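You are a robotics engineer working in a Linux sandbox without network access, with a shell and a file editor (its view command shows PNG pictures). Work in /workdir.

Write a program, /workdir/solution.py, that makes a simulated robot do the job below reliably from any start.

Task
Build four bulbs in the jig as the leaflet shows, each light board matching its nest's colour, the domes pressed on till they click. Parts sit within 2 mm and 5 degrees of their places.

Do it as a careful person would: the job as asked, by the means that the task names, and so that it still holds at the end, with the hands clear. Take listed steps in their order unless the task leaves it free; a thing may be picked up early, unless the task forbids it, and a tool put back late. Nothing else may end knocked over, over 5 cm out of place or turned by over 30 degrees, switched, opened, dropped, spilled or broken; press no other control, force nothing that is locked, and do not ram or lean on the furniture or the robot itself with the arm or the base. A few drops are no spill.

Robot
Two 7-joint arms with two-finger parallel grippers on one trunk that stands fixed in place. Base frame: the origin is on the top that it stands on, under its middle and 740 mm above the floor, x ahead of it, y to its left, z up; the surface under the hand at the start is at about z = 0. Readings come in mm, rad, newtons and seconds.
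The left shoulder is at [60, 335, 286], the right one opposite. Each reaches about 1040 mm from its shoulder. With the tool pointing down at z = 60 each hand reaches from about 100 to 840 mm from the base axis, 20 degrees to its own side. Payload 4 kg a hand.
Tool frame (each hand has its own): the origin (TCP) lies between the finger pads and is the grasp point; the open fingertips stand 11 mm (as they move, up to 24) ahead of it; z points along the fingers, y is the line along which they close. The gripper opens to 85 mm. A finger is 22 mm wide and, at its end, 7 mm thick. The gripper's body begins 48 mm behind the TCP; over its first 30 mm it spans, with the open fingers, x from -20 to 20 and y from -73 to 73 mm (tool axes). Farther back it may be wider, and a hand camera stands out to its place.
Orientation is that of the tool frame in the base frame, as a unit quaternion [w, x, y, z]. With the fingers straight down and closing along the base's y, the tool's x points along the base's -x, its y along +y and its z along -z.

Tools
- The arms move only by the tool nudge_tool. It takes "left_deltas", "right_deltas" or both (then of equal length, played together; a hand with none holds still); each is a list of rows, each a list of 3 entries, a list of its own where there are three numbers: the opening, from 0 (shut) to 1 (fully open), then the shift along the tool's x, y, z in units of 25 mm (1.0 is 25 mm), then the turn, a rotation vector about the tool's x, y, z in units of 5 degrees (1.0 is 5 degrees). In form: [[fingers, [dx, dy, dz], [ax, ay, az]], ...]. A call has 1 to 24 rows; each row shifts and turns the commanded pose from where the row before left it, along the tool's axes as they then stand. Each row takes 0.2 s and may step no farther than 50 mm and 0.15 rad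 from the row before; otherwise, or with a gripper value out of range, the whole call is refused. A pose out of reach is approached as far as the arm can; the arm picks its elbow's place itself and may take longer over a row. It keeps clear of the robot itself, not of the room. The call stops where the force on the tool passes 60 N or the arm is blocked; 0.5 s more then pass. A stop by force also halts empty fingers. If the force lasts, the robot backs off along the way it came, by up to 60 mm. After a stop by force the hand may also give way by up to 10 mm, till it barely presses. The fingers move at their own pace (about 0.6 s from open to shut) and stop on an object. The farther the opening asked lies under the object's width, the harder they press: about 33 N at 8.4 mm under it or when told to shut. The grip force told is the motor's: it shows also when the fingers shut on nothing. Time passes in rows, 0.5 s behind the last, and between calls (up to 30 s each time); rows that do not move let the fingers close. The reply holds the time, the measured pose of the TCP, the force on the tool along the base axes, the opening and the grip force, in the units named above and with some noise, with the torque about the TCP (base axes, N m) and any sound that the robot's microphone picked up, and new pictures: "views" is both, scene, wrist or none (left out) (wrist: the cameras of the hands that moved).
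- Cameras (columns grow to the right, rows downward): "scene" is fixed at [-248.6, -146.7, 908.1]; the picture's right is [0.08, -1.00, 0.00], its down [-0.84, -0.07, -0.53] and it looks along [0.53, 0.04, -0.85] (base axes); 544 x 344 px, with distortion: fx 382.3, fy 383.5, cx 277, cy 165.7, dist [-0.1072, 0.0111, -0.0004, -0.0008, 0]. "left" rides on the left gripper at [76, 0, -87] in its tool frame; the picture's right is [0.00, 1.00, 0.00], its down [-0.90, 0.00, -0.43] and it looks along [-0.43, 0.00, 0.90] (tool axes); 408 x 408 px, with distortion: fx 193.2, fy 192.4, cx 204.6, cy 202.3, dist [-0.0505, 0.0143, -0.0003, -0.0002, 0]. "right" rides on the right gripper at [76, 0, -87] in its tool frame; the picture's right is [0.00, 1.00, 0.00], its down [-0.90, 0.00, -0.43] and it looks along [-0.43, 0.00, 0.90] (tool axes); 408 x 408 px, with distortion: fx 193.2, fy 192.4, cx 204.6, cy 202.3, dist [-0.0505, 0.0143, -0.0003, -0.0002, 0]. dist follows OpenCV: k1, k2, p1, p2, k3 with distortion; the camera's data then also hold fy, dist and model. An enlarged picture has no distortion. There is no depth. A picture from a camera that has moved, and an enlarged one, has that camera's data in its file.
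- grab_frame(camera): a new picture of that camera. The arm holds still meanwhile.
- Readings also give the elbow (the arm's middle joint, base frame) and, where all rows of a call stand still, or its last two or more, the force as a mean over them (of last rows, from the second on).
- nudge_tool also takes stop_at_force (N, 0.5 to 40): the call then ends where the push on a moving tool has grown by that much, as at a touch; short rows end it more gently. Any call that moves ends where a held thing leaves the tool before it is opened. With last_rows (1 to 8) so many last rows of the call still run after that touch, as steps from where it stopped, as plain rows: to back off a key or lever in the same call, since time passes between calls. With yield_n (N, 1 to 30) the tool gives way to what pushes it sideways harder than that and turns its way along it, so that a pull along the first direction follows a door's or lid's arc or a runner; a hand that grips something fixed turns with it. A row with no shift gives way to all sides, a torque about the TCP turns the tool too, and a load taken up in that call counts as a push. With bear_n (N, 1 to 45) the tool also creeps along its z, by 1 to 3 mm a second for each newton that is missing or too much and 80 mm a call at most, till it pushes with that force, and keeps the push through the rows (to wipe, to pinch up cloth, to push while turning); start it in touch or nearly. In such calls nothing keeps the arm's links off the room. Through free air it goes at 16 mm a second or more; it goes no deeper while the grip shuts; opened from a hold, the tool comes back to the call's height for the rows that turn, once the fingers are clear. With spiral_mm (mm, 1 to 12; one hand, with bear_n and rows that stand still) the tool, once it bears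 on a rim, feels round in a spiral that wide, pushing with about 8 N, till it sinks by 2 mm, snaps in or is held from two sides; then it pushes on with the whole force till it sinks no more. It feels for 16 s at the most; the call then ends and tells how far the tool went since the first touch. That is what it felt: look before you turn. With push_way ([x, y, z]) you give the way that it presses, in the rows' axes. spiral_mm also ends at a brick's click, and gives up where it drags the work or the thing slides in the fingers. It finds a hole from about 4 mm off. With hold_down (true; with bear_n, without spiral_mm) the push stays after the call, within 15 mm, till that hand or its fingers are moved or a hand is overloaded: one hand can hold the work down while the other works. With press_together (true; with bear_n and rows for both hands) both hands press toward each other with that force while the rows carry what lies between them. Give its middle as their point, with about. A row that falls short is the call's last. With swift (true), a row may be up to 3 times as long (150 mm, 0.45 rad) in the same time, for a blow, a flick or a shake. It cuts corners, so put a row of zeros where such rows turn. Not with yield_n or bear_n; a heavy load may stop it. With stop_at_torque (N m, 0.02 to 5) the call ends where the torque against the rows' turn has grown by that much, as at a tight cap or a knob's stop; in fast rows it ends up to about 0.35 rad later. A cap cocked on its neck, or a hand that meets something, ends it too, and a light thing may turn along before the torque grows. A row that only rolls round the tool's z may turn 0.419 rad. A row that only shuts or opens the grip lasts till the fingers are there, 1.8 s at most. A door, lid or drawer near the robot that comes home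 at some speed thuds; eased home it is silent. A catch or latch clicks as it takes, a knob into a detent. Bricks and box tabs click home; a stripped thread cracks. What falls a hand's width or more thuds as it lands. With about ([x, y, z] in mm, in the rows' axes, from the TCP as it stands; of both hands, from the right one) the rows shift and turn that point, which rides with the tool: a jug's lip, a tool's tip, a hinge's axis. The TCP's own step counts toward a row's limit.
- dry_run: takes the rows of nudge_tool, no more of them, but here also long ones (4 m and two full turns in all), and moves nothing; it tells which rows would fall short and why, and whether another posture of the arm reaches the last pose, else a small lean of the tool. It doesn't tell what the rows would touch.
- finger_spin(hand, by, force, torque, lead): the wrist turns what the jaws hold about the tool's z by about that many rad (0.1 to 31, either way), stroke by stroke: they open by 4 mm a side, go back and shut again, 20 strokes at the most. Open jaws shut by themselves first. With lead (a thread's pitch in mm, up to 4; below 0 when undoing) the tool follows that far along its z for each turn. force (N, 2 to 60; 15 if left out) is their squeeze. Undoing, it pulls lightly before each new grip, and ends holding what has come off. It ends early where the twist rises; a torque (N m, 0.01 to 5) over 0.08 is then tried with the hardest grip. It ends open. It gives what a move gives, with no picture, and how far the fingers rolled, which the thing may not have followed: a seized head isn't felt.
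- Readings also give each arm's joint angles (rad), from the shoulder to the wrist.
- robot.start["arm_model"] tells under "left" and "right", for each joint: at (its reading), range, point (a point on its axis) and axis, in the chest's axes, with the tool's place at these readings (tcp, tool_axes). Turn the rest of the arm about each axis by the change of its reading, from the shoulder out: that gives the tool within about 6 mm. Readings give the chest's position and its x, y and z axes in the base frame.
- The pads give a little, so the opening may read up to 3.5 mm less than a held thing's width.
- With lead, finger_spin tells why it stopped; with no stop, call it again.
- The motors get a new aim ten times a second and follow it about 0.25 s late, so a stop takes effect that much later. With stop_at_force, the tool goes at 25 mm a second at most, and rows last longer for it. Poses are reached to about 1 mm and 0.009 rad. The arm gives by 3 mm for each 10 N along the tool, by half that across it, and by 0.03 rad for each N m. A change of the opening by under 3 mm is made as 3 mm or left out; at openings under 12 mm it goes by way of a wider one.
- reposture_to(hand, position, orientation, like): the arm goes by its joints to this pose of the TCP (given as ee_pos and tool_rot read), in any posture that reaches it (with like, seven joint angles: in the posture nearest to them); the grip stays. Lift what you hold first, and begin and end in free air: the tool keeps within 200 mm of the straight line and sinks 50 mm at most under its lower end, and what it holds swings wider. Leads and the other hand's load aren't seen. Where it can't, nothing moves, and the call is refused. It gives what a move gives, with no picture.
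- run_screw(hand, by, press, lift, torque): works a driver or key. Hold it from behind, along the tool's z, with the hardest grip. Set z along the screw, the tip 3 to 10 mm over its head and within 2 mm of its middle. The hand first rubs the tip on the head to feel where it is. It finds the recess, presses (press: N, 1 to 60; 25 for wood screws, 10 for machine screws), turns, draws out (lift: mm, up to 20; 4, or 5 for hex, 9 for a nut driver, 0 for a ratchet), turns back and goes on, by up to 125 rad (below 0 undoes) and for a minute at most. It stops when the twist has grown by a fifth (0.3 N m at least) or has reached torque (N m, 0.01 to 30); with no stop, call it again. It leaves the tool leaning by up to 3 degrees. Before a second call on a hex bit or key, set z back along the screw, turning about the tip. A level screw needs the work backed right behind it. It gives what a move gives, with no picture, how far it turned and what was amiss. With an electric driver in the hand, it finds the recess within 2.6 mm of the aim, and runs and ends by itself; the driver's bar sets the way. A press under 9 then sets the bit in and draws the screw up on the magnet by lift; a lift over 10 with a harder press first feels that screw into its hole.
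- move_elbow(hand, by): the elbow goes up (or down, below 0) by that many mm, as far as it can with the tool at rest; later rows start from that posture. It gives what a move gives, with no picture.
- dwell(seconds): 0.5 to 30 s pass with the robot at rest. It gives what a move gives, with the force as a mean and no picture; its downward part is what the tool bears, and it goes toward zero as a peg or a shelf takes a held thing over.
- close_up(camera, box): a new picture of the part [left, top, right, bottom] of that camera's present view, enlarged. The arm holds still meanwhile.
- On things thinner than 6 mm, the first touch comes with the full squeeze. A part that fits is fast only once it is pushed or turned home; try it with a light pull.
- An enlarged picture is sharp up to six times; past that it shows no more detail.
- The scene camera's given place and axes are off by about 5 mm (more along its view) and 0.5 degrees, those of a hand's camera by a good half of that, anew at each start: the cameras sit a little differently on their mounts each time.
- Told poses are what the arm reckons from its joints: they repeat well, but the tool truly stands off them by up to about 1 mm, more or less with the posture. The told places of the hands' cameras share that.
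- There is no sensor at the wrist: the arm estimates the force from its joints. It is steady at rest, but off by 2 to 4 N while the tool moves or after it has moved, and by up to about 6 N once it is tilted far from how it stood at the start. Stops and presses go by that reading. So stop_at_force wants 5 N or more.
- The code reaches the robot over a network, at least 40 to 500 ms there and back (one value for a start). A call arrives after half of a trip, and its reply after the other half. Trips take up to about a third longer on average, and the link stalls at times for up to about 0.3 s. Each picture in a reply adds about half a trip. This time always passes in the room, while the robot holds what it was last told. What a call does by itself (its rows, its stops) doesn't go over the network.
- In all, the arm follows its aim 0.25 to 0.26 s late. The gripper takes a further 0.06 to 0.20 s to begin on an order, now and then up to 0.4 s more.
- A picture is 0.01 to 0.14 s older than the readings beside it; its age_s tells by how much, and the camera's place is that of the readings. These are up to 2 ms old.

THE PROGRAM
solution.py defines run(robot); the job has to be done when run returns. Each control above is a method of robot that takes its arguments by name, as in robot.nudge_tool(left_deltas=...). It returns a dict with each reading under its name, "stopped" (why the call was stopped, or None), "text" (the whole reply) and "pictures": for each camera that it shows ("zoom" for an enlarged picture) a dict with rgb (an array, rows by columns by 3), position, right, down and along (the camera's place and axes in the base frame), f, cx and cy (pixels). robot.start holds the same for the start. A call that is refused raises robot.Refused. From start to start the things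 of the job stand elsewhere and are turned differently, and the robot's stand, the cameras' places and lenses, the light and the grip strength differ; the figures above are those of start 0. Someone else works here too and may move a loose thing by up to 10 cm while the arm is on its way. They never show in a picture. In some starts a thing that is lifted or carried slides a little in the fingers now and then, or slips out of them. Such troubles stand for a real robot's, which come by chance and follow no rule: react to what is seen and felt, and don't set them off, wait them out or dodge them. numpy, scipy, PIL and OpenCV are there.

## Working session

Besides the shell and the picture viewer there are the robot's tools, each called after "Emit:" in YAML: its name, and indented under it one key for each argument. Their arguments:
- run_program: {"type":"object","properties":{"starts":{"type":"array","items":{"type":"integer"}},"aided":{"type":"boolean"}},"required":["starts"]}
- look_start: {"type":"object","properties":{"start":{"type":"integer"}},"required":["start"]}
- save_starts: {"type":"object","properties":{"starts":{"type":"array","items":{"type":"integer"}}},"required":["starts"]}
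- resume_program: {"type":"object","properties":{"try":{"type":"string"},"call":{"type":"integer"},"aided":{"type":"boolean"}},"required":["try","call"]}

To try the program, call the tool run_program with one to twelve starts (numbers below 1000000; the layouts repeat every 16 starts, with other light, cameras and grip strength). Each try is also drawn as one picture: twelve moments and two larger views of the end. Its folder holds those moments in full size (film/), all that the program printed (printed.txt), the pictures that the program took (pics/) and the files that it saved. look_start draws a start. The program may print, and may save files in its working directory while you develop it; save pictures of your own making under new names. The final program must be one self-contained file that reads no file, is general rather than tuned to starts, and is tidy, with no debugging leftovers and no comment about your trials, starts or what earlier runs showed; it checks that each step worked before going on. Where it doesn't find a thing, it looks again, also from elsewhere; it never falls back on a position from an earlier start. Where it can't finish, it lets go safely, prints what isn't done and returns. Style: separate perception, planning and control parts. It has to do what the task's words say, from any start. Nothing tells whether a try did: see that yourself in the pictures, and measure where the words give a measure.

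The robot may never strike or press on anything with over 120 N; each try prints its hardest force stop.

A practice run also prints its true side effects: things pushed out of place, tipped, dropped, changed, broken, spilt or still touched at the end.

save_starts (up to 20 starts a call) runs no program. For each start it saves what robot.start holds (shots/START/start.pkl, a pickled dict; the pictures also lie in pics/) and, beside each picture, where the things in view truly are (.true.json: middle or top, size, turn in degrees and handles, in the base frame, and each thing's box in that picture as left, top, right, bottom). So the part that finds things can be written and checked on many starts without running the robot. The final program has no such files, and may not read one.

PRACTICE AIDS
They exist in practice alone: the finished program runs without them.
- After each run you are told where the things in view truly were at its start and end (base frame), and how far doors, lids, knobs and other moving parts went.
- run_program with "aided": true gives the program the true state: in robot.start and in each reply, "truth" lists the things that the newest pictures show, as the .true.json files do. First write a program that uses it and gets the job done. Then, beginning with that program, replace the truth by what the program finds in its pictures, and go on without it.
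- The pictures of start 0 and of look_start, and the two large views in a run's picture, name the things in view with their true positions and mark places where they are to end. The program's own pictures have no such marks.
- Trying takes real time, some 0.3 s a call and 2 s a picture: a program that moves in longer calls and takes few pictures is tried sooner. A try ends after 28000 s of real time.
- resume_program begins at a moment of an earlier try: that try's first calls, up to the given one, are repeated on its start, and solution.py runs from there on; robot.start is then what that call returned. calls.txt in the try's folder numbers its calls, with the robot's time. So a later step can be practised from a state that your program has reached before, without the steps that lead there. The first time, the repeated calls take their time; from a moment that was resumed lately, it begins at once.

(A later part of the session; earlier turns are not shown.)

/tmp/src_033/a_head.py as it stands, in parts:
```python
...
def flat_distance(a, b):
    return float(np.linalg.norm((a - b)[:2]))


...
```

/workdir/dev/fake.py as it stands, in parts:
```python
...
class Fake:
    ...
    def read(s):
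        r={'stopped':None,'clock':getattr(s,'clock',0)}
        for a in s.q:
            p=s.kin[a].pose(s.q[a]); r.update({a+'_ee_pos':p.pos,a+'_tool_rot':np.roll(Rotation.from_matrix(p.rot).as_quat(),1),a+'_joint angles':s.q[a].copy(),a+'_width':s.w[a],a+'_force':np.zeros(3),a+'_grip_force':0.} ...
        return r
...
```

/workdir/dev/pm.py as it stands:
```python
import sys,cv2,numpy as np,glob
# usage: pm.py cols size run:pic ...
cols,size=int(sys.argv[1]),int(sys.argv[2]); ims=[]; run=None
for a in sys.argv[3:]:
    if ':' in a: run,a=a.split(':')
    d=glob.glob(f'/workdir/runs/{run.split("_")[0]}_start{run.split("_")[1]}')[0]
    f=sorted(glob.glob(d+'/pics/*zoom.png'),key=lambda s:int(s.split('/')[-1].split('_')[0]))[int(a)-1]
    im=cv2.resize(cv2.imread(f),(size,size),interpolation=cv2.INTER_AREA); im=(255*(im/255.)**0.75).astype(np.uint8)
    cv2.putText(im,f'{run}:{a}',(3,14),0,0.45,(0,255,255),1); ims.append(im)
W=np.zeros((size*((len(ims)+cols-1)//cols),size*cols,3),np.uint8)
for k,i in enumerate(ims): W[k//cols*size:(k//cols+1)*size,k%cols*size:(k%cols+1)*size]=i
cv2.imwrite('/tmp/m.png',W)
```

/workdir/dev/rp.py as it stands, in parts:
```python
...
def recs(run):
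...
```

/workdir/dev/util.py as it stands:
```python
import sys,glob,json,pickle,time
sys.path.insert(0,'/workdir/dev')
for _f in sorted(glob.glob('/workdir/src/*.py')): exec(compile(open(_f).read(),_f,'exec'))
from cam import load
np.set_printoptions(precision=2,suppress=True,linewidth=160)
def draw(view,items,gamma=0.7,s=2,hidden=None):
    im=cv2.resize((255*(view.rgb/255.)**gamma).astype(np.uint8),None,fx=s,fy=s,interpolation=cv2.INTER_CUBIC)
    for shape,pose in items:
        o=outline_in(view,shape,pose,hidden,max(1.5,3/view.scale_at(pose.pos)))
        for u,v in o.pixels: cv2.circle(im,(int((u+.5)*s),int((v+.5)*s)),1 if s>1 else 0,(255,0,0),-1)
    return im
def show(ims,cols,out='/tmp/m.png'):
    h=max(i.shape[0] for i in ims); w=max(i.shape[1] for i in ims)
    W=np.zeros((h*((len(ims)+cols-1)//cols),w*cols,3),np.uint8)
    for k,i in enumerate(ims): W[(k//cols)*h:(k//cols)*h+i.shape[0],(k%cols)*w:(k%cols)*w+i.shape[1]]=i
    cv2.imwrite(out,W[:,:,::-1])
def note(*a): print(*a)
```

```bash
cd /workdir && for s in 140 141 142 143 144 145 147; do echo "== $s"; grep -h "SETBACK\|snatch \|meet\|taken over" runs/034_start$s/log.txt | cut -c1-120 | awk '{k=$0; sub(/^[0-9]+ /,"",k); if(k==p){n++} else {if(n)print "   (x" n+1 ")"; n=0; print}; p=k}'; done
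```

```text
== 140
407 SETBACK INJECT sink [ 330.4 -156.6  110.7] u 0.63 jig [-45.5 -66.6 110.7]
410 SETBACK the sink isn't in the left hand; the opening is 31.6 mm
426 SETBACK the sink isn't in its seat
554 SETBACK the sink isn't in the right hand; the opening is 30.0 mm
578   meet [ 400. -200.  320.] [ 0.  1. -0.] cost 9.0 6.9
582 SETBACK INJECT sink [ 188.8 -228.8  134.3] u 0.64 jig [ -94.2 -217.9  134.3]
586 SETBACK the sink isn't in the right hand; the opening is 29.6 mm
850 SETBACK INJECT dome [ 421.1 -128.   165. ] u 0.89 jig [ -1.9  17.9 165. ]
854 SETBACK the dome isn't in the right hand; the opening is 46.4 mm
867 SETBACK the dome isn't in its seat
   (x2)
966   meet [ 320. -200.  320.] [ 0.  1. -0.] cost 9.0 9.0
989   taken over width 51.6 51.6 [-1.4  2.5 -0.9]
1214 SETBACK the dome needs another grip
1246   snatch dome [ 532.6 -105.7   22.3] left [ 532.6 -105.7   37.2] cost 3.6
1315   meet [ 320. -200.  320.] [ 0.  1. -0.] cost 9.0 8.9
1339   taken over width 51.6 51.6 [-1.5  2.1 -1.1]
1419 SETBACK the dome doesn't go into its seat
   (x2)
1541 SETBACK the dome isn't in its seat
1582 SETBACK the dome met something over its nest
1590 SETBACK there is no room for the hand there
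1622   snatch dome [ 299.2 -146.1   22.3] left [ 299.2 -146.1   27.2] cost 0.2
1695   meet [ 320. -200.  320.] [ 0.  1. -0.] cost 9.0 9.0
1717   taken over width 52.0 53.2 [2.6 2.6 3.1]
1797 SETBACK the dome doesn't go into its seat
   (x3)
1929   snatch dome [ 380.  -339.6   22.2] right [ 380.  -339.6   27.2] cost 0.0
1994 SETBACK the dome doesn't go into its seat
== 141
116 SETBACK INJECT housing [ 222.7 -136.2  124.9] u 0.38 jig [-136.3 -127.9  124.9]
119 SETBACK the housing isn't in the left hand; the opening is 42.9 mm
138 SETBACK the housing isn't in its seat
280 SETBACK INJECT housing [353.  -16.3 136.5] u 0.57 jig [-128.6   49.   136.5]
283 SETBACK the housing isn't in the right hand; the opening is 43.1 mm
307 SETBACK the housing isn't in its seat
557 SETBACK the driver isn't in the right hand; the opening is 10.8 mm
755 SETBACK INJECT sink [ 516.7 -176.9  119.3] u 0.20 jig [100.6  50.8 119.3]
758 SETBACK the sink isn't in the right hand; the opening is 30.8 mm
778 SETBACK the sink isn't in its seat
1137 SETBACK the sink isn't in the right hand; the opening is 30.8 mm
== 142
131 SETBACK INJECT housing [ 187.3 -136.6  125. ] u 0.54 jig [-160.9 -102.   125. ]
135 SETBACK the housing isn't in the left hand; the opening is 43.7 mm
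156 SETBACK the housing isn't in its seat
379 SETBACK the housing isn't in the right hand; the opening is 42.4 mm
583 SETBACK INJECT driver [ 426.6 -240.4  125.7] u 0.80 jig [ 81.8  -6.3 125.7]
586 SETBACK the driver isn't in the right hand; the opening is 11.1 mm
604 SETBACK the driver isn't in its seat
916 SETBACK the driver isn't where it was
976   snatch driver [-345.6 -107.2    9.8] right [-344.7 -108.    29.4] cost 2.4
985 SETBACK the fingers missed the driver
1130 SETBACK the driver isn't where it was
   (x3)
1391   snatch driver [-355.   -94.     9.8] right [-345.9  -94.8   29.4] cost 2.3
1399 SETBACK the fingers missed the driver
1475 SETBACK the driver isn't where it was
   (x3)
1777   snatch driver [-351.  -441.4    9.8] right [-342.7 -444.    29.4] cost 1.7
1786 SETBACK the fingers missed the driver
1881 SETBACK the driver isn't where it was
   (x2)
2471 SETBACK no clear path for the left arm
2471 SETBACK there is no room for the hand there
2511 SETBACK the driver isn't where it was
   (x3)
3281   snatch driver [-193.7  246.2    9.8] right [-184.7  237.1   29.4] cost 1.3
3290 SETBACK the fingers missed the driver
3673 SETBACK the driver isn't where it was
3987 SETBACK INJECT dome [ 652.9 -333.5  138.1] u 0.41 jig [307.6  87.8 138.1]
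3991 SETBACK the dome isn't in the right hand; the opening is 46.0 mm
== 143
145 SETBACK INJECT housing [378.5 -97.6 135.5] u 0.77 jig [-53.   11.1 135.5]
147 SETBACK the housing isn't in the right hand; the opening is 43.1 mm
161 SETBACK the housing isn't in its seat
204 SETBACK the housing needs another grip
220   snatch housing [282.4 218.8  31. ] right [282.4 218.8  27.2] cost 0.1
268 SETBACK the housing isn't in the right hand; the opening is 43.1 mm
368 SETBACK INJECT housing [ 445.7 -161.2  134.9] u 0.78 jig [ 39.5  13.7 134.9]
371 SETBACK the housing isn't in the right hand; the opening is 43.5 mm
394 SETBACK the housing isn't in its seat
435 SETBACK INJECT housing [ 359.1 -141.   109.6] u 0.45 jig [-36.  -33.3 109.6]
439 SETBACK the housing isn't in the left hand; the opening is 43.5 mm
467 SETBACK the housing isn't in its seat
723 SETBACK the driver needs another grip
   (x4)
977   snatch driver [ 211.2 -105.7    9.8] left [ 216.9 -104.2   27.2] cost 0.0
987 SETBACK the fingers missed the driver
== 144
356 SETBACK INJECT driver [ 343.1 -125.5  122.1] u 0.88 jig [-58.5 -34.6 122.1]
358 SETBACK the driver isn't in the left hand; the opening is 10.5 mm
372 SETBACK the driver isn't in its seat
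458 SETBACK the driver needs another grip
479 SETBACK the fingers met something on the way to the driver
   (x2)
539   snatch driver [ 319.6 -286.6    9.8] left [ 318.9 -292.4   27.2] cost 0.4
596 SETBACK the driver needs another grip
   (x2)
885 SETBACK INJECT board [ 491.9 -248.1  127. ] u 0.89 jig [133.3 -15.1 127. ]
887 SETBACK the board isn't in the right hand; the opening is 5.5 mm
900 SETBACK the board isn't in its seat
960   meet [400.   0. 320.] [-0.4  0.9 -0. ] cost 9.0 3.6
987   taken over width 13.7 32.8 [-2.6 -0.6 -3.2]
1043 SETBACK INJECT board [ 404.  -227.4  130.3] u 0.50 jig [ 56.8 -63.  130.3]
1046 SETBACK the board isn't in the right hand; the opening is 5.5 mm
1059 SETBACK the board isn't in its seat
1081 SETBACK the board needs another grip
1099   snatch board [ 401.7 -231.1    6.5] left [ 392.7 -240.1   27.7] cost 1.9
== 145
246 SETBACK INJECT housing [ 234.5 -176.4  127.4] u 0.34 jig [ -99.  -147.5  127.4]
249 SETBACK the housing isn't in the left hand; the opening is 43.2 mm
267 SETBACK the housing isn't in its seat
1004 SETBACK INJECT dome [ 585.2 -253.4  168.9] u 0.17 jig [203.2  46.5 168.9]
1009 SETBACK the dome isn't in the right hand; the opening is 46.5 mm
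1024 SETBACK the dome isn't in its seat
1199 SETBACK INJECT dome [ 635.4 -224.5  169. ] u 0.10 jig [218.1 102.4 169. ]
1204 SETBACK the dome isn't in the right hand; the opening is 46.0 mm
1219 SETBACK the dome isn't in its seat
1255 SETBACK the dome needs another grip
1276   meet [ 320. -200.  320.] [ 0.  1. -0.] cost 9.0 3.6
1303   taken over width 53.2 53.2 [-2.2  2.   4.2]
== 147
152 SETBACK INJECT housing [371.9 -88.8 135.6] u 0.80 jig [-64.4  12.  135.6]
155 SETBACK the housing isn't in the right hand; the opening is 43.5 mm
175 SETBACK the housing isn't in its seat
289 SETBACK the housing isn't in the right hand; the opening is 58.9 mm
755 SETBACK INJECT driver [ 321.8 -117.8  124.2] u 0.28 jig [-79.6 -43.8 124.2]
758 SETBACK the driver isn't in the right hand; the opening is 11.1 mm
776 SETBACK the driver isn't in its seat
988 SETBACK the board isn't in the left hand; the opening is 5.9 mm
```

View /workdir/runs/034_start140/film.png

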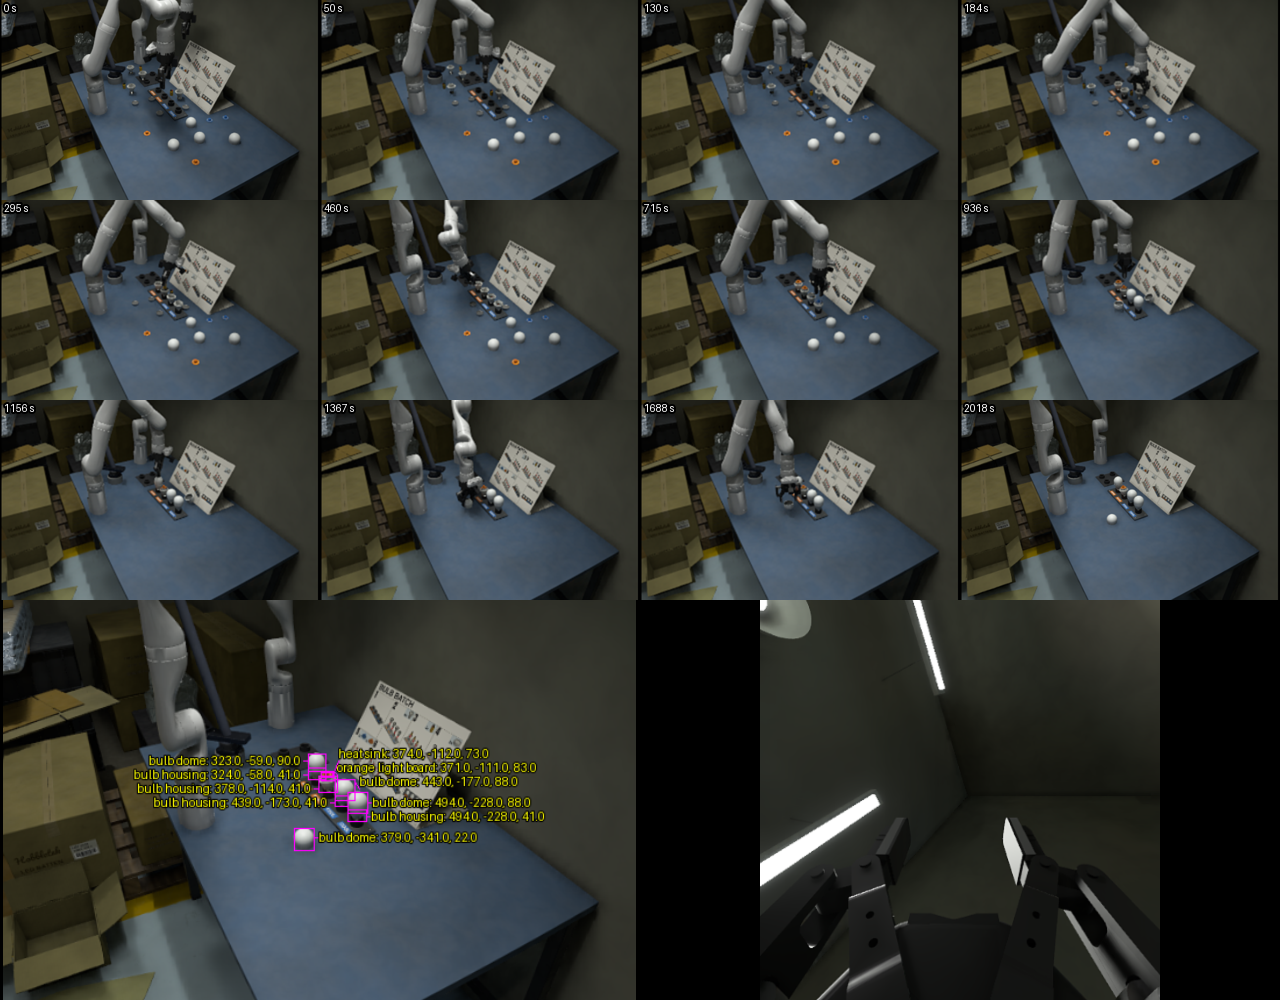

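```bash
cd /workdir && w(){ echo "== $1"; awk -v a=$2 -v b=$3 '$1+0>=a && $1+0<=b && /^[0-9]/' runs/034_start$1/log.txt | cut -c1-${4:-150}; }; w 140 530 560; w 141 535 575; w 141 1105 1150;  w 142 355 395; w 143 185 285; w 147 250 300; w 147 965 1000
```

```text
== 140
530   down end [0.7 0.2 0.1] F [ 0.3 -1.1  4.6]
533   pic 46
533   placed True [ 0.8 -0.1  0. ] sup 0.86
533 sink [ 333.4 -194.1    6.9] tilt 180 right None cost 22.3 lean 0 slant 0
543   pic 47
543   seen [ 2.1 -0.6  0. ] score 0.57
554 SETBACK the sink isn't in the right hand; the opening is 30.0 mm
558   pic 48
558 look round [ 335.4 -194.6    6.8] ['sink [ 257.4 -210.3    6.9] 180 0.45']
558 sink [ 257.4 -210.3    6.9] tilt 180 right None cost 22.9 lean 12 slant 0
== 141
541   press driver first 0.7 last 0.7 clicked False push 0
542 driver [ 219.4 -119.    19.5] tilt 0 right 1 cost 0.1 lean 0 slant 0
547   pic 41
547   seen [-2.5 -1.4 -0. ] score 0.30
557 SETBACK the driver isn't in the right hand; the opening is 10.8 mm
561   pic 42
561 look round [ 217.  -120.7   19.5] ['driver [ 303.4 -177.7   19.5] 0 0.61', 'board [ 377.4 -214.7    6.4] 0 0.58', 'driver [ 212.4 -111.     9.8] 9
561 driver [ 303.4 -177.7   19.5] tilt 0 right 1 cost 0.1 lean 0 slant 0
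568   pic 43
568   seen [ 0.7 -0.8 -0. ] score 0.59
== 141
1112   grasped width 40.0 force 29 lag [ 0.1 -0.3  0.8]
1117   pic 86
1117   held FREE [-0.1 -0.1 -0. ] tilt [0. 0. 0.] sup 0.74 level 0.74
1117   seat [ 0.1 -0.6  0. ] sup 0.68 n 282
1120   down end [ 0.2  0.  -0.2] F [-1.8  1.1  1.4]
1123   pic 87
1123   placed True [0.4 0.3 0. ] sup 0.82
1123 sink [ 327.2 -306.3    6.8] tilt 0 right 0 cost 0.4 lean 0 slant 0
1127   pic 88
1127   seen [0.7 1.  0. ] score 0.60
1137 SETBACK the sink isn't in the right hand; the opening is 30.8 mm
1141   pic 89
1141 look round [ 327.9 -305.4    6.9] ['board [ 377.2 -215.5    6.4] 0 0.64', 'sink [ 373.3 -339.7    6.8] 0 0.61']
== 142
355 housing [ 319.4 -400.3   18.9] tilt 74 right 3 cost 4.4 lean 38 slant 0
366   pic 28
366   seen [-0.2 -0.3 -0. ] score 0.52
377   grasped width 51.7 force 32 lag [-0.2  0.5 -0.6]
379 SETBACK the housing isn't in the right hand; the opening is 42.4 mm
391   pic 29
391 look round [ 319.1 -400.3  122.5] ['board [ 354.2 -333.4    6.4] 0 0.74', 'board [ 486.9 -451.4    6.4] 0 0.65', 'dome [ 431.9 -534.8   22.3] 0 0.
391 housing [ 365.3 -402.1   18.9] tilt 74 right 3 cost 4.3 lean 38 slant 0
== 143
204   pic 22
204   seen [7.1 2.4 7.2] score 0.38
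204 SETBACK the housing needs another grip
220   snatch housing [282.4 218.8  31. ] right [282.4 218.8  27.2] cost 0.1
227   snatched width 48.8 [-0.3 -0.6  0.5]
230   aside [ 199.4 -100.2   27.7] lean 0 rest 0 cost 0.4
249   pic 23
249 look round [199.3 -99.6  31. ] ['driver [ 161.4 -238.6   19.5] 0 0.70', 'sink [ 211.8 -197.     6.8] 0 0.69', 'driver [ 123.7 -110.9   19.5] 0 0.6
249 housing [ 198.6 -100.1   31. ] tilt 0 right 1 cost 0.1 lean 0 slant 0
258   pic 24
258   seen [0.1 0.6 0. ] score 0.59
268 SETBACK the housing isn't in the right hand; the opening is 43.1 mm
282   pic 25
282 look round [199.1 -99.4  31. ] ['driver [ 160.4 -237.9   19.5] 0 0.64', 'driver [ 123.4 -110.4   19.5] 0 0.61', 'driver [ 97.9 -15.2  19.5] 0 0.57
282 housing [155.  -59.9  18.9] tilt 74 right 3 cost 4.8 lean 38 slant 0
== 147
254   pic 25
254   held FREE [ 0.6 -0.1 -7. ] tilt [0. 0. 0.] sup 0.54 level 0.14
254   seat [-0.7 -0.4  0. ] sup 0.85 n 204
262   down end [ 0.4 -0.1  0.1] F [-0.5 -0.7  0.8]
264   pic 26
264   placed True [ 0.4 -0.2  0. ] sup 0.72
264 housing [400.2   9.8  18.9] tilt 74 right None cost 9.8 lean 0 slant 0
277   pic 27
277   seen [ 1.4  1.  -0. ] score 0.45
287   grasped width 65.9 force 44 lag [ 0.5 -0.5  1.7]
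289 SETBACK the housing isn't in the right hand; the opening is 58.9 mm
== 147
966   pic 80
966   placed True [0.7 0.1 0. ] sup 0.58
966 board [ 210.8 -276.     6.4] tilt 0 left 1 cost 1.4 lean 12 slant 0
980   pic 81
980   seen [-1.2  0.4  0. ] score 0.67
986   grasped width 14.0 force 30 lag [-0.2  0.7  0. ]
988 SETBACK the board isn't in the left hand; the opening is 5.9 mm
```

```bash
cd /workdir && w(){ echo "== $1"; awk -v a=$2 -v b=$3 '$1+0>=a && $1+0<=b && /^[0-9]/' runs/034_start$1/log.txt | cut -c1-${4:-150}; }; w 143 700 1020 110; w 144 440 680 110
```

```text
== 143
700   down end [-0.1  0.3 -0.2] F [-1.7 -0.2 -0.9]
710   press driver first 0.1 last 0.1 clicked False push 0
712 driver [ 344.  -250.2    9.8] tilt 90 right None cost 11.8 lean 6 slant 0
723   pic 48
723   seen [-8.7 -4.   0. ] score 0.54
723 SETBACK the driver needs another grip
723 driver [ 335.3 -254.2    9.8] tilt 90 right None cost 12.6 lean 14 slant 0
736   pic 49
736   seen [-0.7  0.2  0. ] score 0.60
743   grasped width 40.5 force 23 lag [-0.2 -0.1 -1. ]
745   aside [ 210.  -103.2   25.7] lean 14 rest 90 cost 19.4
765 driver [ 200.2 -100.2    9.8] tilt 90 right None cost 11.4 lean 0 slant 0
774   pic 50
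774   seen [-2.5  0.8  0. ] score 0.59
781   grasped width 40.1 force 28 lag [ 0.1 -0.5 -0.1]
784   aside [ 204.4 -105.1   25.1] lean 0 rest 90 cost 19.1
804 driver [ 200.2 -100.5    9.8] tilt 90 right None cost 11.3 lean 0 slant 0
811   pic 51
811   seen [ 0.  -0.2  0. ] score 0.63
818   grasped width 40.1 force 23 lag [-0.2 -0.3 -0.1]
820   aside [ 202.9 -105.9   25.1] lean 0 rest 90 cost 19.1
840 driver [ 199.8 -100.     9.8] tilt 90 right None cost 11.3 lean 0 slant 0
847   pic 52
847   seen [ 1.8 -1.7  0. ] score 0.63
854   grasped width 40.1 force 23 lag [-0.  -0.4 -0.2]
857   aside [ 204.5 -105.2   25. ] lean 0 rest 90 cost 19.1
876 driver [199.1 -99.6   9.8] tilt 90 right None cost 11.3 lean 0 slant 0
883   pic 53
883   seen [ 2.7 -3.1  0. ] score 0.59
890   grasped width 40.1 force 23 lag [-0.1 -0.   0.3]
892   aside [ 201.2 -106.4   25.5] lean 0 rest 90 cost 19.1
915 driver [200.5 -99.4   9.8] tilt 90 left None cost 6.8 lean 42 slant 0
938   pic 54
938   seen [10.4 -6.4  0. ] score 0.52
938 SETBACK the driver needs another grip
938 driver [ 210.9 -105.7    9.8] tilt 90 left None cost 11.6 lean 0 slant 0
949   pic 55
949   seen [-9.3 -2.5  0. ] score 0.62
949 SETBACK the driver needs another grip
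949 driver [ 201.6 -108.2    9.8] tilt 90 left None cost 6.8 lean 42 slant 0
961   pic 56
961   seen [9.6 2.6 0. ] score 0.54
961 SETBACK the driver needs another grip
977   snatch driver [ 211.2 -105.7    9.8] left [ 216.9 -104.2   27.2] cost 0.0
985   snatched width 0.0 [ 0.5  0.2 16. ]
987 SETBACK the fingers missed the driver
994   pic 57
994 look round [ 211.2 -105.7    9.8] ['sink [ 211.4 -196.7    6.8] 0 0.58', 'board [ 297.8 -246.4    6.4] 0 0
994 driver [ 204.8 -108.2    9.8] tilt 90 left None cost 6.8 lean 54 slant 0
1007   pic 58
1007   seen [1.3 0.4 0. ] score 0.56
1015   grasped width 19.2 force 22 lag [-0.1  0.1  0.4]
1017   aside [ 211.9 -112.    40.1] lean 36 rest 0 cost 2.4
== 144
440   pic 36
440   held FREE [ 0.2  1.  -0.7] tilt [-0.  -0.1 -0. ] sup 0.77 level 0.71
440   seat [-0.2 -0.3  0. ] sup 0.54 n 266
445   down end [ 0.2 -0.7 -1.4] F [ 0.9  0.5 -0.8]
453   press driver first 0.3 last 0.3 clicked False push 0
455 driver [ 321.3 -270.1   19.5] tilt 0 right 3 cost 0.2 lean 0 slant 0
458   pic 37
458   seen [ -1.7 -15.8  -9.7] score 0.58
458 SETBACK the driver needs another grip
458 driver [ 319.6 -285.9    9.8] tilt 90 right None cost 11.4 lean 42 slant 0
470   pic 38
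470   seen [-0.5  0.   0. ] score 0.51
479 SETBACK the fingers met something on the way to the driver
484   pic 39
484 look round [ 319.2 -285.9    9.8] ['board [ 442.6 -401.     6.4] 0 0.58', 'board [ 302.9 -454.     6.4] 0 
484 driver [ 319.8 -285.4    9.8] tilt 90 right None cost 8.9 lean 42 slant 70
496   pic 40
496   seen [-0.8 -3.1  0. ] score 0.53
509 SETBACK the fingers met something on the way to the driver
521   pic 41
521 look round [ 319.  -288.5    9.8] ['board [ 442.6 -401.     6.4] 0 0.58', 'sink [ 386.5 -326.4    6.8] 0 0
539   snatch driver [ 319.6 -286.6    9.8] left [ 318.9 -292.4   27.2] cost 0.4
545   snatched width 40.2 [-0.1  0.   0.3]
547   aside [ 203.5 -104.7   27.5] lean 0 rest 90 cost 19.0
574   pic 42
574 look round [ 200.  -100.     9.8] ['driver [208.  -99.7   9.8] 90 0.50', 'sink [ 206.4 -242.8    6.8] 0 0.
574 driver [208.  -99.7   9.8] tilt 90 right None cost 6.4 lean 42 slant 0
596   pic 43
596   seen [-5.5  6.1  0. ] score 0.52
596 SETBACK the driver needs another grip
596 driver [202.5 -93.6   9.8] tilt 90 right None cost 11.5 lean 6 slant 0
608   pic 44
608   seen [ 5.3 -4.5  0. ] score 0.53
608 SETBACK the driver needs another grip
608 driver [207.8 -98.    9.8] tilt 90 right None cost 6.2 lean 42 slant 0
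620   pic 45
620   seen [ 0.6 -2.4 -0. ] score 0.50
628   grasped width 19.5 force 33 lag [-0.5  0.5  0.2]
630   aside [ 209.5 -116.4   35.6] lean 48 rest 0 cost 3.3
639   refused [-0.5  0.2 -0.6  2.1  0.8  0.3  0.1] [-0.2  0.4 -0.3  2.3  1.5 -0.3 -0. ]
655 driver [199.7 -99.5  19.5] tilt 0 right 3 cost 0.6 lean 0 slant 0
666   pic 46
666   seen [-1.1  0.1 -0. ] score 0.68
674   grasped width 19.1 force 33 lag [-0.   0.1  0.4]
680   pic 47
680   held FREE [ 1.5  0.4 -1. ] tilt [0. 0. 0.] sup 0.85 level 0.81
680   seat [ 1.  -0.5  0. ] sup 0.61 n 303
```

```bash
cd /workdir && python3 dev/pm.py 6 220 034_147:27 28 29 034_143:48 49 50 51 52 54 55 56 58 034_144:37 38 40 43 44 45; awk '$1+0>=285 && $1+0<=330 && /^[0-9]/' runs/034_start147/log.txt | cut -c1-200; awk '$2+0>=280 && $2+0<=310' runs/034_start147/calls.txt | cut -c1-260 | head -20; python3 - <<'E'
exec(open('/workdir/dev/rp.py').read())
for run in ['034_143','034_144','034_147']:
    R=recs(run); seen={}
    for r in R[-25:]:
        for t in r['truth'] or []:
            if t['name'] in('lamp driver','heat sink') and t['centre'][2]>40: seen[(t['name'],round(t['centre'][0]/20))]=t['tilt']
    print(run,seen)
R=recs('034_147')
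for r in R[26:30]: print(r['n'],[(t['centre'],t['tilt']) for t in r['truth'] if 'housing' in t['name']])
E
```

```text
287   grasped width 65.9 force 44 lag [ 0.5 -0.5  1.7]
289 SETBACK the housing isn't in the right hand; the opening is 58.9 mm
302   pic 28
302 look round [401.5  10.1 122.2] ['board [ 449.4 -108.4    6.4] 0 0.66', 'driver [ 317.9 -139.3   19.5] 0 0.55']
313   pic 29
313 look round [ 440. -110.    0.] ['driver [ 305.7 -203.5   19.5] 0 0.58', 'driver [ 317.3 -140.9   19.5] 0 0.57', 'board [ 449.4 -109.4    6.4] 0 0.56', 'driver [ 339.3 -247.8   19.5] 0 0.54']
326   pic 30
326 look round [220. 110.   0.] []
107 285.1 s nudge_tool
108 286.9 s nudge_tool
109 289.1 s nudge_tool
110 291.3 s nudge_tool
111 294.0 s reposture_to
112 296.8 s reposture_to
113 299.1 s reposture_to
114 301.6 s reposture_to
115 301.7 s close_up
116 303.5 s nudge_tool
117 305.7 s reposture_to
118 307.8 s reposture_to
034_143 {('lamp driver', 22): 0, ('heat sink', 16): 0, ('lamp driver', 19): 0, ('heat sink', 22): 0, ('lamp driver', 16): 0, ('lamp driver', 25): 0, ('heat sink', 25): 0, ('heat sink', 19): 0}
034_144 {('lamp driver', 16): 0, ('heat sink', 16): 0, ('lamp driver', 25): 0, ('heat sink', 22): 0, ('lamp driver', 19): 0, ('heat sink', 19): 0, ('lamp driver', 22): 0, ('heat sink', 25): 0}
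034_147 {('lamp driver', 22): 0, ('lamp driver', 19): 0, ('lamp driver', 16): 0, ('heat sink', 22): 0, ('heat sink', 19): 0, ('heat sink', 16): 0}
27 [([401.0, 11.0, 19.0], 74), ([380.0, -114.0, 41.0], 0), ([322.0, -56.0, 41.0], 7), ([437.0, -171.0, 41.0], 0)]
28 [([353.0, -618.0, 1152.0], 79), ([380.0, -114.0, 41.0], 0), ([322.0, -56.0, 41.0], 7), ([437.0, -171.0, 41.0], 0)]
29 [([-1110.0, -1708.0, -709.0], 180), ([380.0, -114.0, 41.0], 0), ([322.0, -56.0, 41.0], 7), ([437.0, -171.0, 41.0], 0)]
30 [([-1110.0, -1708.0, -709.0], 180), ([380.0, -114.0, 41.0], 0), ([322.0, -56.0, 41.0], 7), ([437.0, -171.0, 41.0], 0)]
```

View /tmp/m.png

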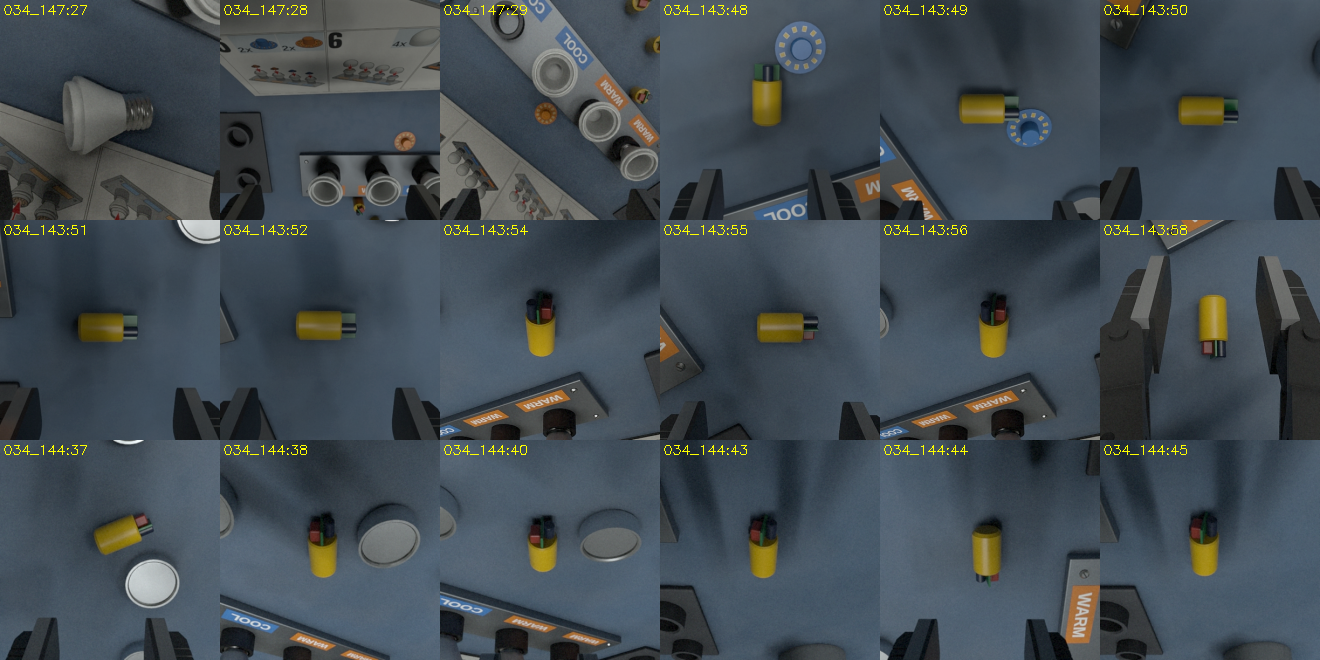

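```bash
cd /workdir && awk '$1+0>=850 && $1+0<=1230 && /^[0-9]/ && !/ pic /' runs/034_start140/log.txt | cut -c1-130; python3 - <<'E'
exec(open('/workdir/dev/rp.py').read())
R=recs('034_140'); last=None
for r in R:
    if r['clock']>840:
        s=[(t['name'][5:8],*map(int,t['centre']),t['tilt']) for t in r['truth'] if ('housing' in t['name'] and t['tilt']>1) or ('dome' in t['name'] and t['centre'][2]>30 and t['centre'][2]<100 and t['tilt']>1)]
        if s!=last: print(r['n'],int(r['clock']),s)
        last=s
E
```

```text
850 SETBACK INJECT dome [ 421.1 -128.   165. ] u 0.89 jig [ -1.9  17.9 165. ]
854 SETBACK the dome isn't in the right hand; the opening is 46.4 mm
858 look round [ 380.6 -113.3  167.3] ['dome [ 533.8 -106.5   22.5] 160 0.40']
865   press dome first -6.8 last -6.8 clicked False push 0
867 SETBACK the dome isn't in its seat
878 look round [ 381.5 -113.6   90.2] ['dome [ 533.8 -106.5   22.5] 160 0.40']
878 dome [ 810.  -369.3   22.3] tilt 0 right 1 cost 1.2 lean 12 slant 0
891   seen [-1.  -0.7  0. ] score 0.74
898   grasped width 51.6 force 27 lag [ 0.2 -0.1  0.4]
909   held FREE [0.1 0.3 0. ] tilt [0. 0. 0.] sup 0.73 level 0.73
909   seat [-1.5 -1.2  0. ] sup 0.56 n 47
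913   down end [ 0.1 -0.8  4.3] F [1.6 0.5 1.5]
915   held FREE [1.  0.1 1.2] tilt [0. 0. 0.] sup 0.58 level 0.54
915   seat [-1.5 -0.6  0. ] sup 0.42 n 38
919   down end [ 0.4 -0.3  3.3] F [0.2 0.9 4.2]
920   held FREE [ 0.2 -0.1  0. ] tilt [0. 0. 0.] sup 0.56 level 0.56
920   seat [-1.4 -0.9  0. ] sup 0.47 n 44
924   down end [-0.  0.  3.] F [ 2.8 -0.2  3.3]
934   press dome first -6.9 last -6.9 clicked False push 0
936 SETBACK the dome isn't in its seat
942 look round [ 380.3 -114.4   90.2] ['dome [ 380.5 -225.1   22.2] 180 0.65', 'dome [ 533.4 -107.1   22.5] 160 0.57']
942 dome [ 380.5 -225.1   22.2] tilt 180 right None cost 22.3 lean 0 slant 0
953   seen [ 0.2 -0.4  0. ] score 0.64
964   grasped width 52.4 force 27 lag [-0.  -0.1  0.6]
966   meet [ 320. -200.  320.] [ 0.  1. -0.] cost 9.0 9.0
989   taken over width 51.6 51.6 [-1.4  2.5 -0.9]
994   aside [ 320.2 -239.6   27.2] lean 0 rest 0 cost 0.8
1022 dome [ 320.5 -240.4   22.2] tilt 0 right 0 cost 0.7 lean 0 slant 0
1036   seen [1.5 0.  0. ] score 0.71
1046   grasped width 50.8 force 24 lag [-0.4 -0.1  0.4]
1055   held FREE [-1.1  1.3  0. ] tilt [0. 0. 0.] sup 0.62 level 0.62
1055   seat [ 0.2 -0.1  0. ] sup 0.61 n 140
1058   down end [0.7 0.6 3.2] F [ 0.5 -0.5  3.7]
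1076   press dome first 4.1 last 3.0 clicked False push 35
1117   press dome first 3.6 last 2.8 clicked False push 34
1158   press dome first 3.4 last 2.2 clicked False push 32
1198   press dome first 3.0 last 1.9 clicked False push 36
1200 dome [ 533.4 -107.1   22.5] tilt 160 right None cost 21.4 lean 7 slant 0
1214   seen [-0.8  1.4 -0.2] score 0.71
1214 SETBACK the dome needs another grip
71 857 [('hou', 379, -113, 41, 8)]
75 914 [('hou', 379, -112, 41, 8)]
77 942 [('hou', 379, -113, 41, 8)]
90 1464 [('hou', 379, -113, 41, 7)]
92 1495 [('hou', 379, -113, 41, 8)]
94 1519 [('hou', 378, -113, 41, 8)]
95 1525 [('hou', 379, -113, 41, 6)]
96 1544 [('hou', 378, -113, 41, 8), ('hou', 438, -173, 41, 7)]
98 1576 [('hou', 379, -113, 41, 8), ('hou', 438, -173, 41, 7)]
99 1600 [('hou', 378, -113, 41, 8), ('hou', 439, -173, 41, 8)]
105 1793 [('hou', 378, -114, 41, 8), ('hou', 439, -173, 41, 8)]
108 1842 [('hou', 378, -113, 41, 9), ('hou', 439, -173, 41, 8)]
109 1847 [('hou', 378, -113, 41, 8), ('hou', 439, -173, 41, 8)]
110 1871 [('hou', 378, -114, 41, 8), ('hou', 439, -173, 41, 8)]
113 1899 [('hou', 378, -114, 41, 9), ('hou', 439, -173, 41, 8)]
114 1957 [('hou', 378, -114, 41, 8), ('hou', 439, -173, 41, 8)]
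```

```bash
cd /workdir && python3 - <<'E'
exec(open('/workdir/dev/rp.py').read())
R=recs('034_140'); last=None
for r in R:
    if r['clock']>700:
        s=[(t['name'][-7:],*map(int,t['centre']),t['tilt'],t['foot_top_z']) for t in r['truth'] if flat_distance(np.array(t['centre']),np.array([324,-58,0]))<15 and ('dome' in t['name'] or 'board' in t['name'])]
        if s!=last and s: print(r['n'],int(r['clock']),s)
        last=s
E
grep -n "pic 7[89]\|pic 8[01]" runs/034_start140/log.txt; python3 dev/pm.py 4 330 034_140:78 79 80 81
```

```text
61 707 [('t board', 324, -57, 84, 0, [77.0, 90.0])]
81 1214 [('t board', 324, -58, 84, 0, [77.0, 90.0])]
272:953   pic 78
279:1036   pic 79
282:1055   pic 80
291:1214   pic 81
```

View /tmp/m.png

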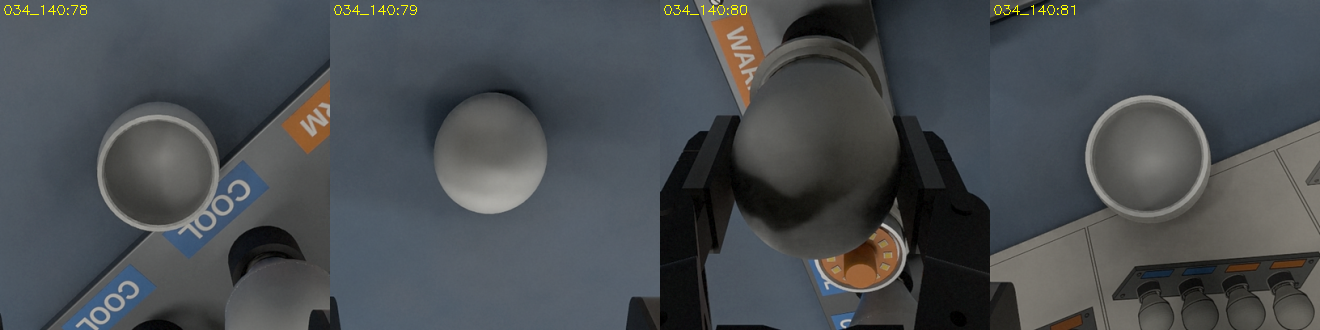

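```bash
cd /workdir; python3 - <<'E'
import glob,re,numpy as np,collections
D=collections.defaultdict(list); P=[]
for d in sorted(glob.glob('runs/0[23][0-9]_*')):
    try: L=open(d+'/log.txt').read().split('\n')
    except: continue
    if int(d[5:8])<20 or int(d[5:8]) in (22,23,24,25,26,28,30,31,32): continue
    kind=None; first=True
    for i,l in enumerate(L):
        m=re.match(r'\d+ (housing|driver|sink|board|dome) \[',l)
        if m: kind=m[1]; downs=[]; presses=0
        m=re.match(r'\d+   down end \[(.*?)\]',l)
        if m:
            z=float(m[1].split()[2]); downs.append(z); D[kind].append((z,len(downs),d[5:]))
        m=re.match(r'\d+   press dome first (\S+) last (\S+) clicked (\w+) push (\d+)',l)
        if m and downs: presses+=1; P.append((downs[-1],presses,float(m[1]),float(m[2]),m[3]=='True',int(m[4]),d[5:]))
for k,v in D.items(): print(k,len(v),np.histogram([z for z,n,_ in v if n==1],[-9,0,.5,1,1.5,2,2.5,3,3.5,4,5,99])[0],'retries',[(z,n,d) for z,n,d in v if n>1][:14])
print('first presses',sum(p[1]==1 for p in P),'no click',[p for p in P if not p[4] and p[2]>-5])
print('high but clicked',[(p[0],p[2],p[5]) for p in P if p[4] and p[0]>1.8])
print(np.histogram([p[5] for p in P if p[4]],np.arange(0,45,4))[0])
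E
```

```text
housing 200 [66 99 28  2  2  0  0  0  0  0  1] retries [(23.9, 2, '034_start146'), (0.7, 3, '034_start146')]
driver 193 [168  20   5   0   0   0   0   0   0   0   0] retries []
sink 195 [128  60   3   1   0   0   0   0   0   0   1] retries [(5.9, 2, '027_start98'), (5.3, 3, '027_start98')]
board 192 [180  10   0   0   0   1   0   0   0   0   0] retries [(0.0, 2, '020_start77')]
dome 241 [12  2 10 21 32 56 37 13  9  3  7] retries [(2.4, 2, '020_start101'), (2.6, 2, '020_start101'), (2.9, 2, '020_start108'), (3.5, 2, '021_start112'), (3.4, 3, '021_start112'), (3.4, 2, '021_start112'), (2.3, 3, '021_start112'), (3.3, 2, '021_start113'), (2.8, 3, '021_start113'), (4.0, 2, '021_start118'), (2.8, 3, '021_start118'), (3.9, 2, '027_start101'), (3.4, 3, '027_start101'), (4.2, 2, '027_start98')]
first presses 192 no click [(0.8, 1, 3.9, 2.2, False, 35, '021_start117'), (3.2, 1, 4.1, 3.0, False, 35, '034_start140'), (3.2, 2, 3.6, 2.8, False, 34, '034_start140'), (3.2, 3, 3.4, 2.2, False, 32, '034_start140'), (3.2, 4, 3.0, 1.9, False, 36, '034_start140')]
high but clicked [(2.4, 1.8, 19), (2.4, 1.7, 17), (2.6, 1.8, 18), (2.1, 1.3, 18), (2.4, 1.6, 22), (2.6, 1.5, 21), (2.7, 1.4, 19), (1.9, 1.5, 17), (2.5, 1.7, 20), (2.9, 1.8, 20), (2.2, 1.6, 17), (2.2, 1.6, 19), (2.4, 1.6, 16), (1.9, 1.4, 22), (1.9, 1.7, 20), (2.6, 1.8, 19), (2.2, 1.8, 20), (2.0, 1.8, 16), (2.0, 1.8, 18), (2.3, 1.9, 16), (2.8, 1.3, 19), (2.8, 1.3, 21), (2.0, 1.8, 16), (2.4, 1.6, 17), (2.3, 1.8, 21), (2.8, 1.7, 18), (3.2, 1.5, 20), (1.9, 1.9, 18), (1.9, 1.8, 20), (2.9, 1.7, 18), (2.6, 0.1, 19), (2.3, 0.3, 17), (2.8, 0.2, 18), (2.0, 2.0, 20), (2.0, 1.8, 18), (2.8, 1.9, 20), (2.5, 1.7, 18), (3.0, 1.4, 21), (1.9, 2.0, 20), (2.3, 1.7, 20), (2.2, 1.6, 18), (3.2, 1.6, 18), (1.9, 1.5, 18), (2.2, 1.4, 18), (2.4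, 1.5, 21), (2.4, 1.8, 16), (2.2, 1.9, 20), (2.5, 1.5, 15), (2.3, 1.7, 17), (2.1, 1.6, 20), (2.2, 1.5, 16), (2.5, 1.8, 17), (2.6, 1.8, 19), (2.6, 1.7, 19), (2.5, 1.7, 18), (2.1, 1.9, 18), (2.9, 1.9, 16), (2.8, 1.6, 23), (2.5, 1.8, 20), (2.7, 1.8, 17), (2.7, 1.6, 18), (2.6, 1.7, 17), (2.5, 1.8, 20), (3.1, 1.6, 19), (1.9, 1.7, 17), (2.0, 1.4, 19), (2.8, 1.8, 18), (2.1, 1.4, 18), (2.0, 1.5, 17), (2.4, 1.8, 18), (2.0, 1.8, 20), (2.1, 1.8, 16), (2.5, 1.9, 20), (2.5, 1.9, 16), (2.7, 1.7, 15), (2.2, 1.4, 19), (2.3, 1.7, 17), (2.1, 1.6, 18), (2.8, 1.6, 20), (2.9, 1.6, 17), (2.8, 1.5, 21), (2.3, 1.5, 21), (2.1, 1.4, 17), (2.1, 1.5, 20), (2.1, 1.4, 18), (2.0, 1.4, 17), (2.2, 2.1, 17), (2.1, 1.8, 17), (2.3, 1.6, 18), (2.9, 1.8, 23), (2.0, 1.4, 19), (2.3, 1.6, 17), (2.1, 1.6, 18), (2.7, 1.5, 18), (2.3, 2.7, 18), (2.6, 2.4, 17), (2.0, 2.3, 18), (2.9, 1.8, 18), (3.2, 1.7, 20), (2.6, 1.6, 18), (2.1, 1.4, 16), (2.2, 1.6, 17), (3.2, 2.1, 22), (2.1, 1.9, 20), (2.1, 2.1, 20), (2.2, 1.7, 21), (2.8, 1.0, 19), (2.2, 1.2, 20), (2.5, 1.2, 18), (2.1, 1.2, 18), (2.9, 1.4, 20), (2.4, 1.6, 17), (2.1, 1.8, 22), (2.1, 1.7, 20), (2.1, 1.8, 15), (3.2, 1.7, 18), (2.8, 1.8, 18)]
[  0   0   0   3 128  55   1   0   0   0   0]
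```

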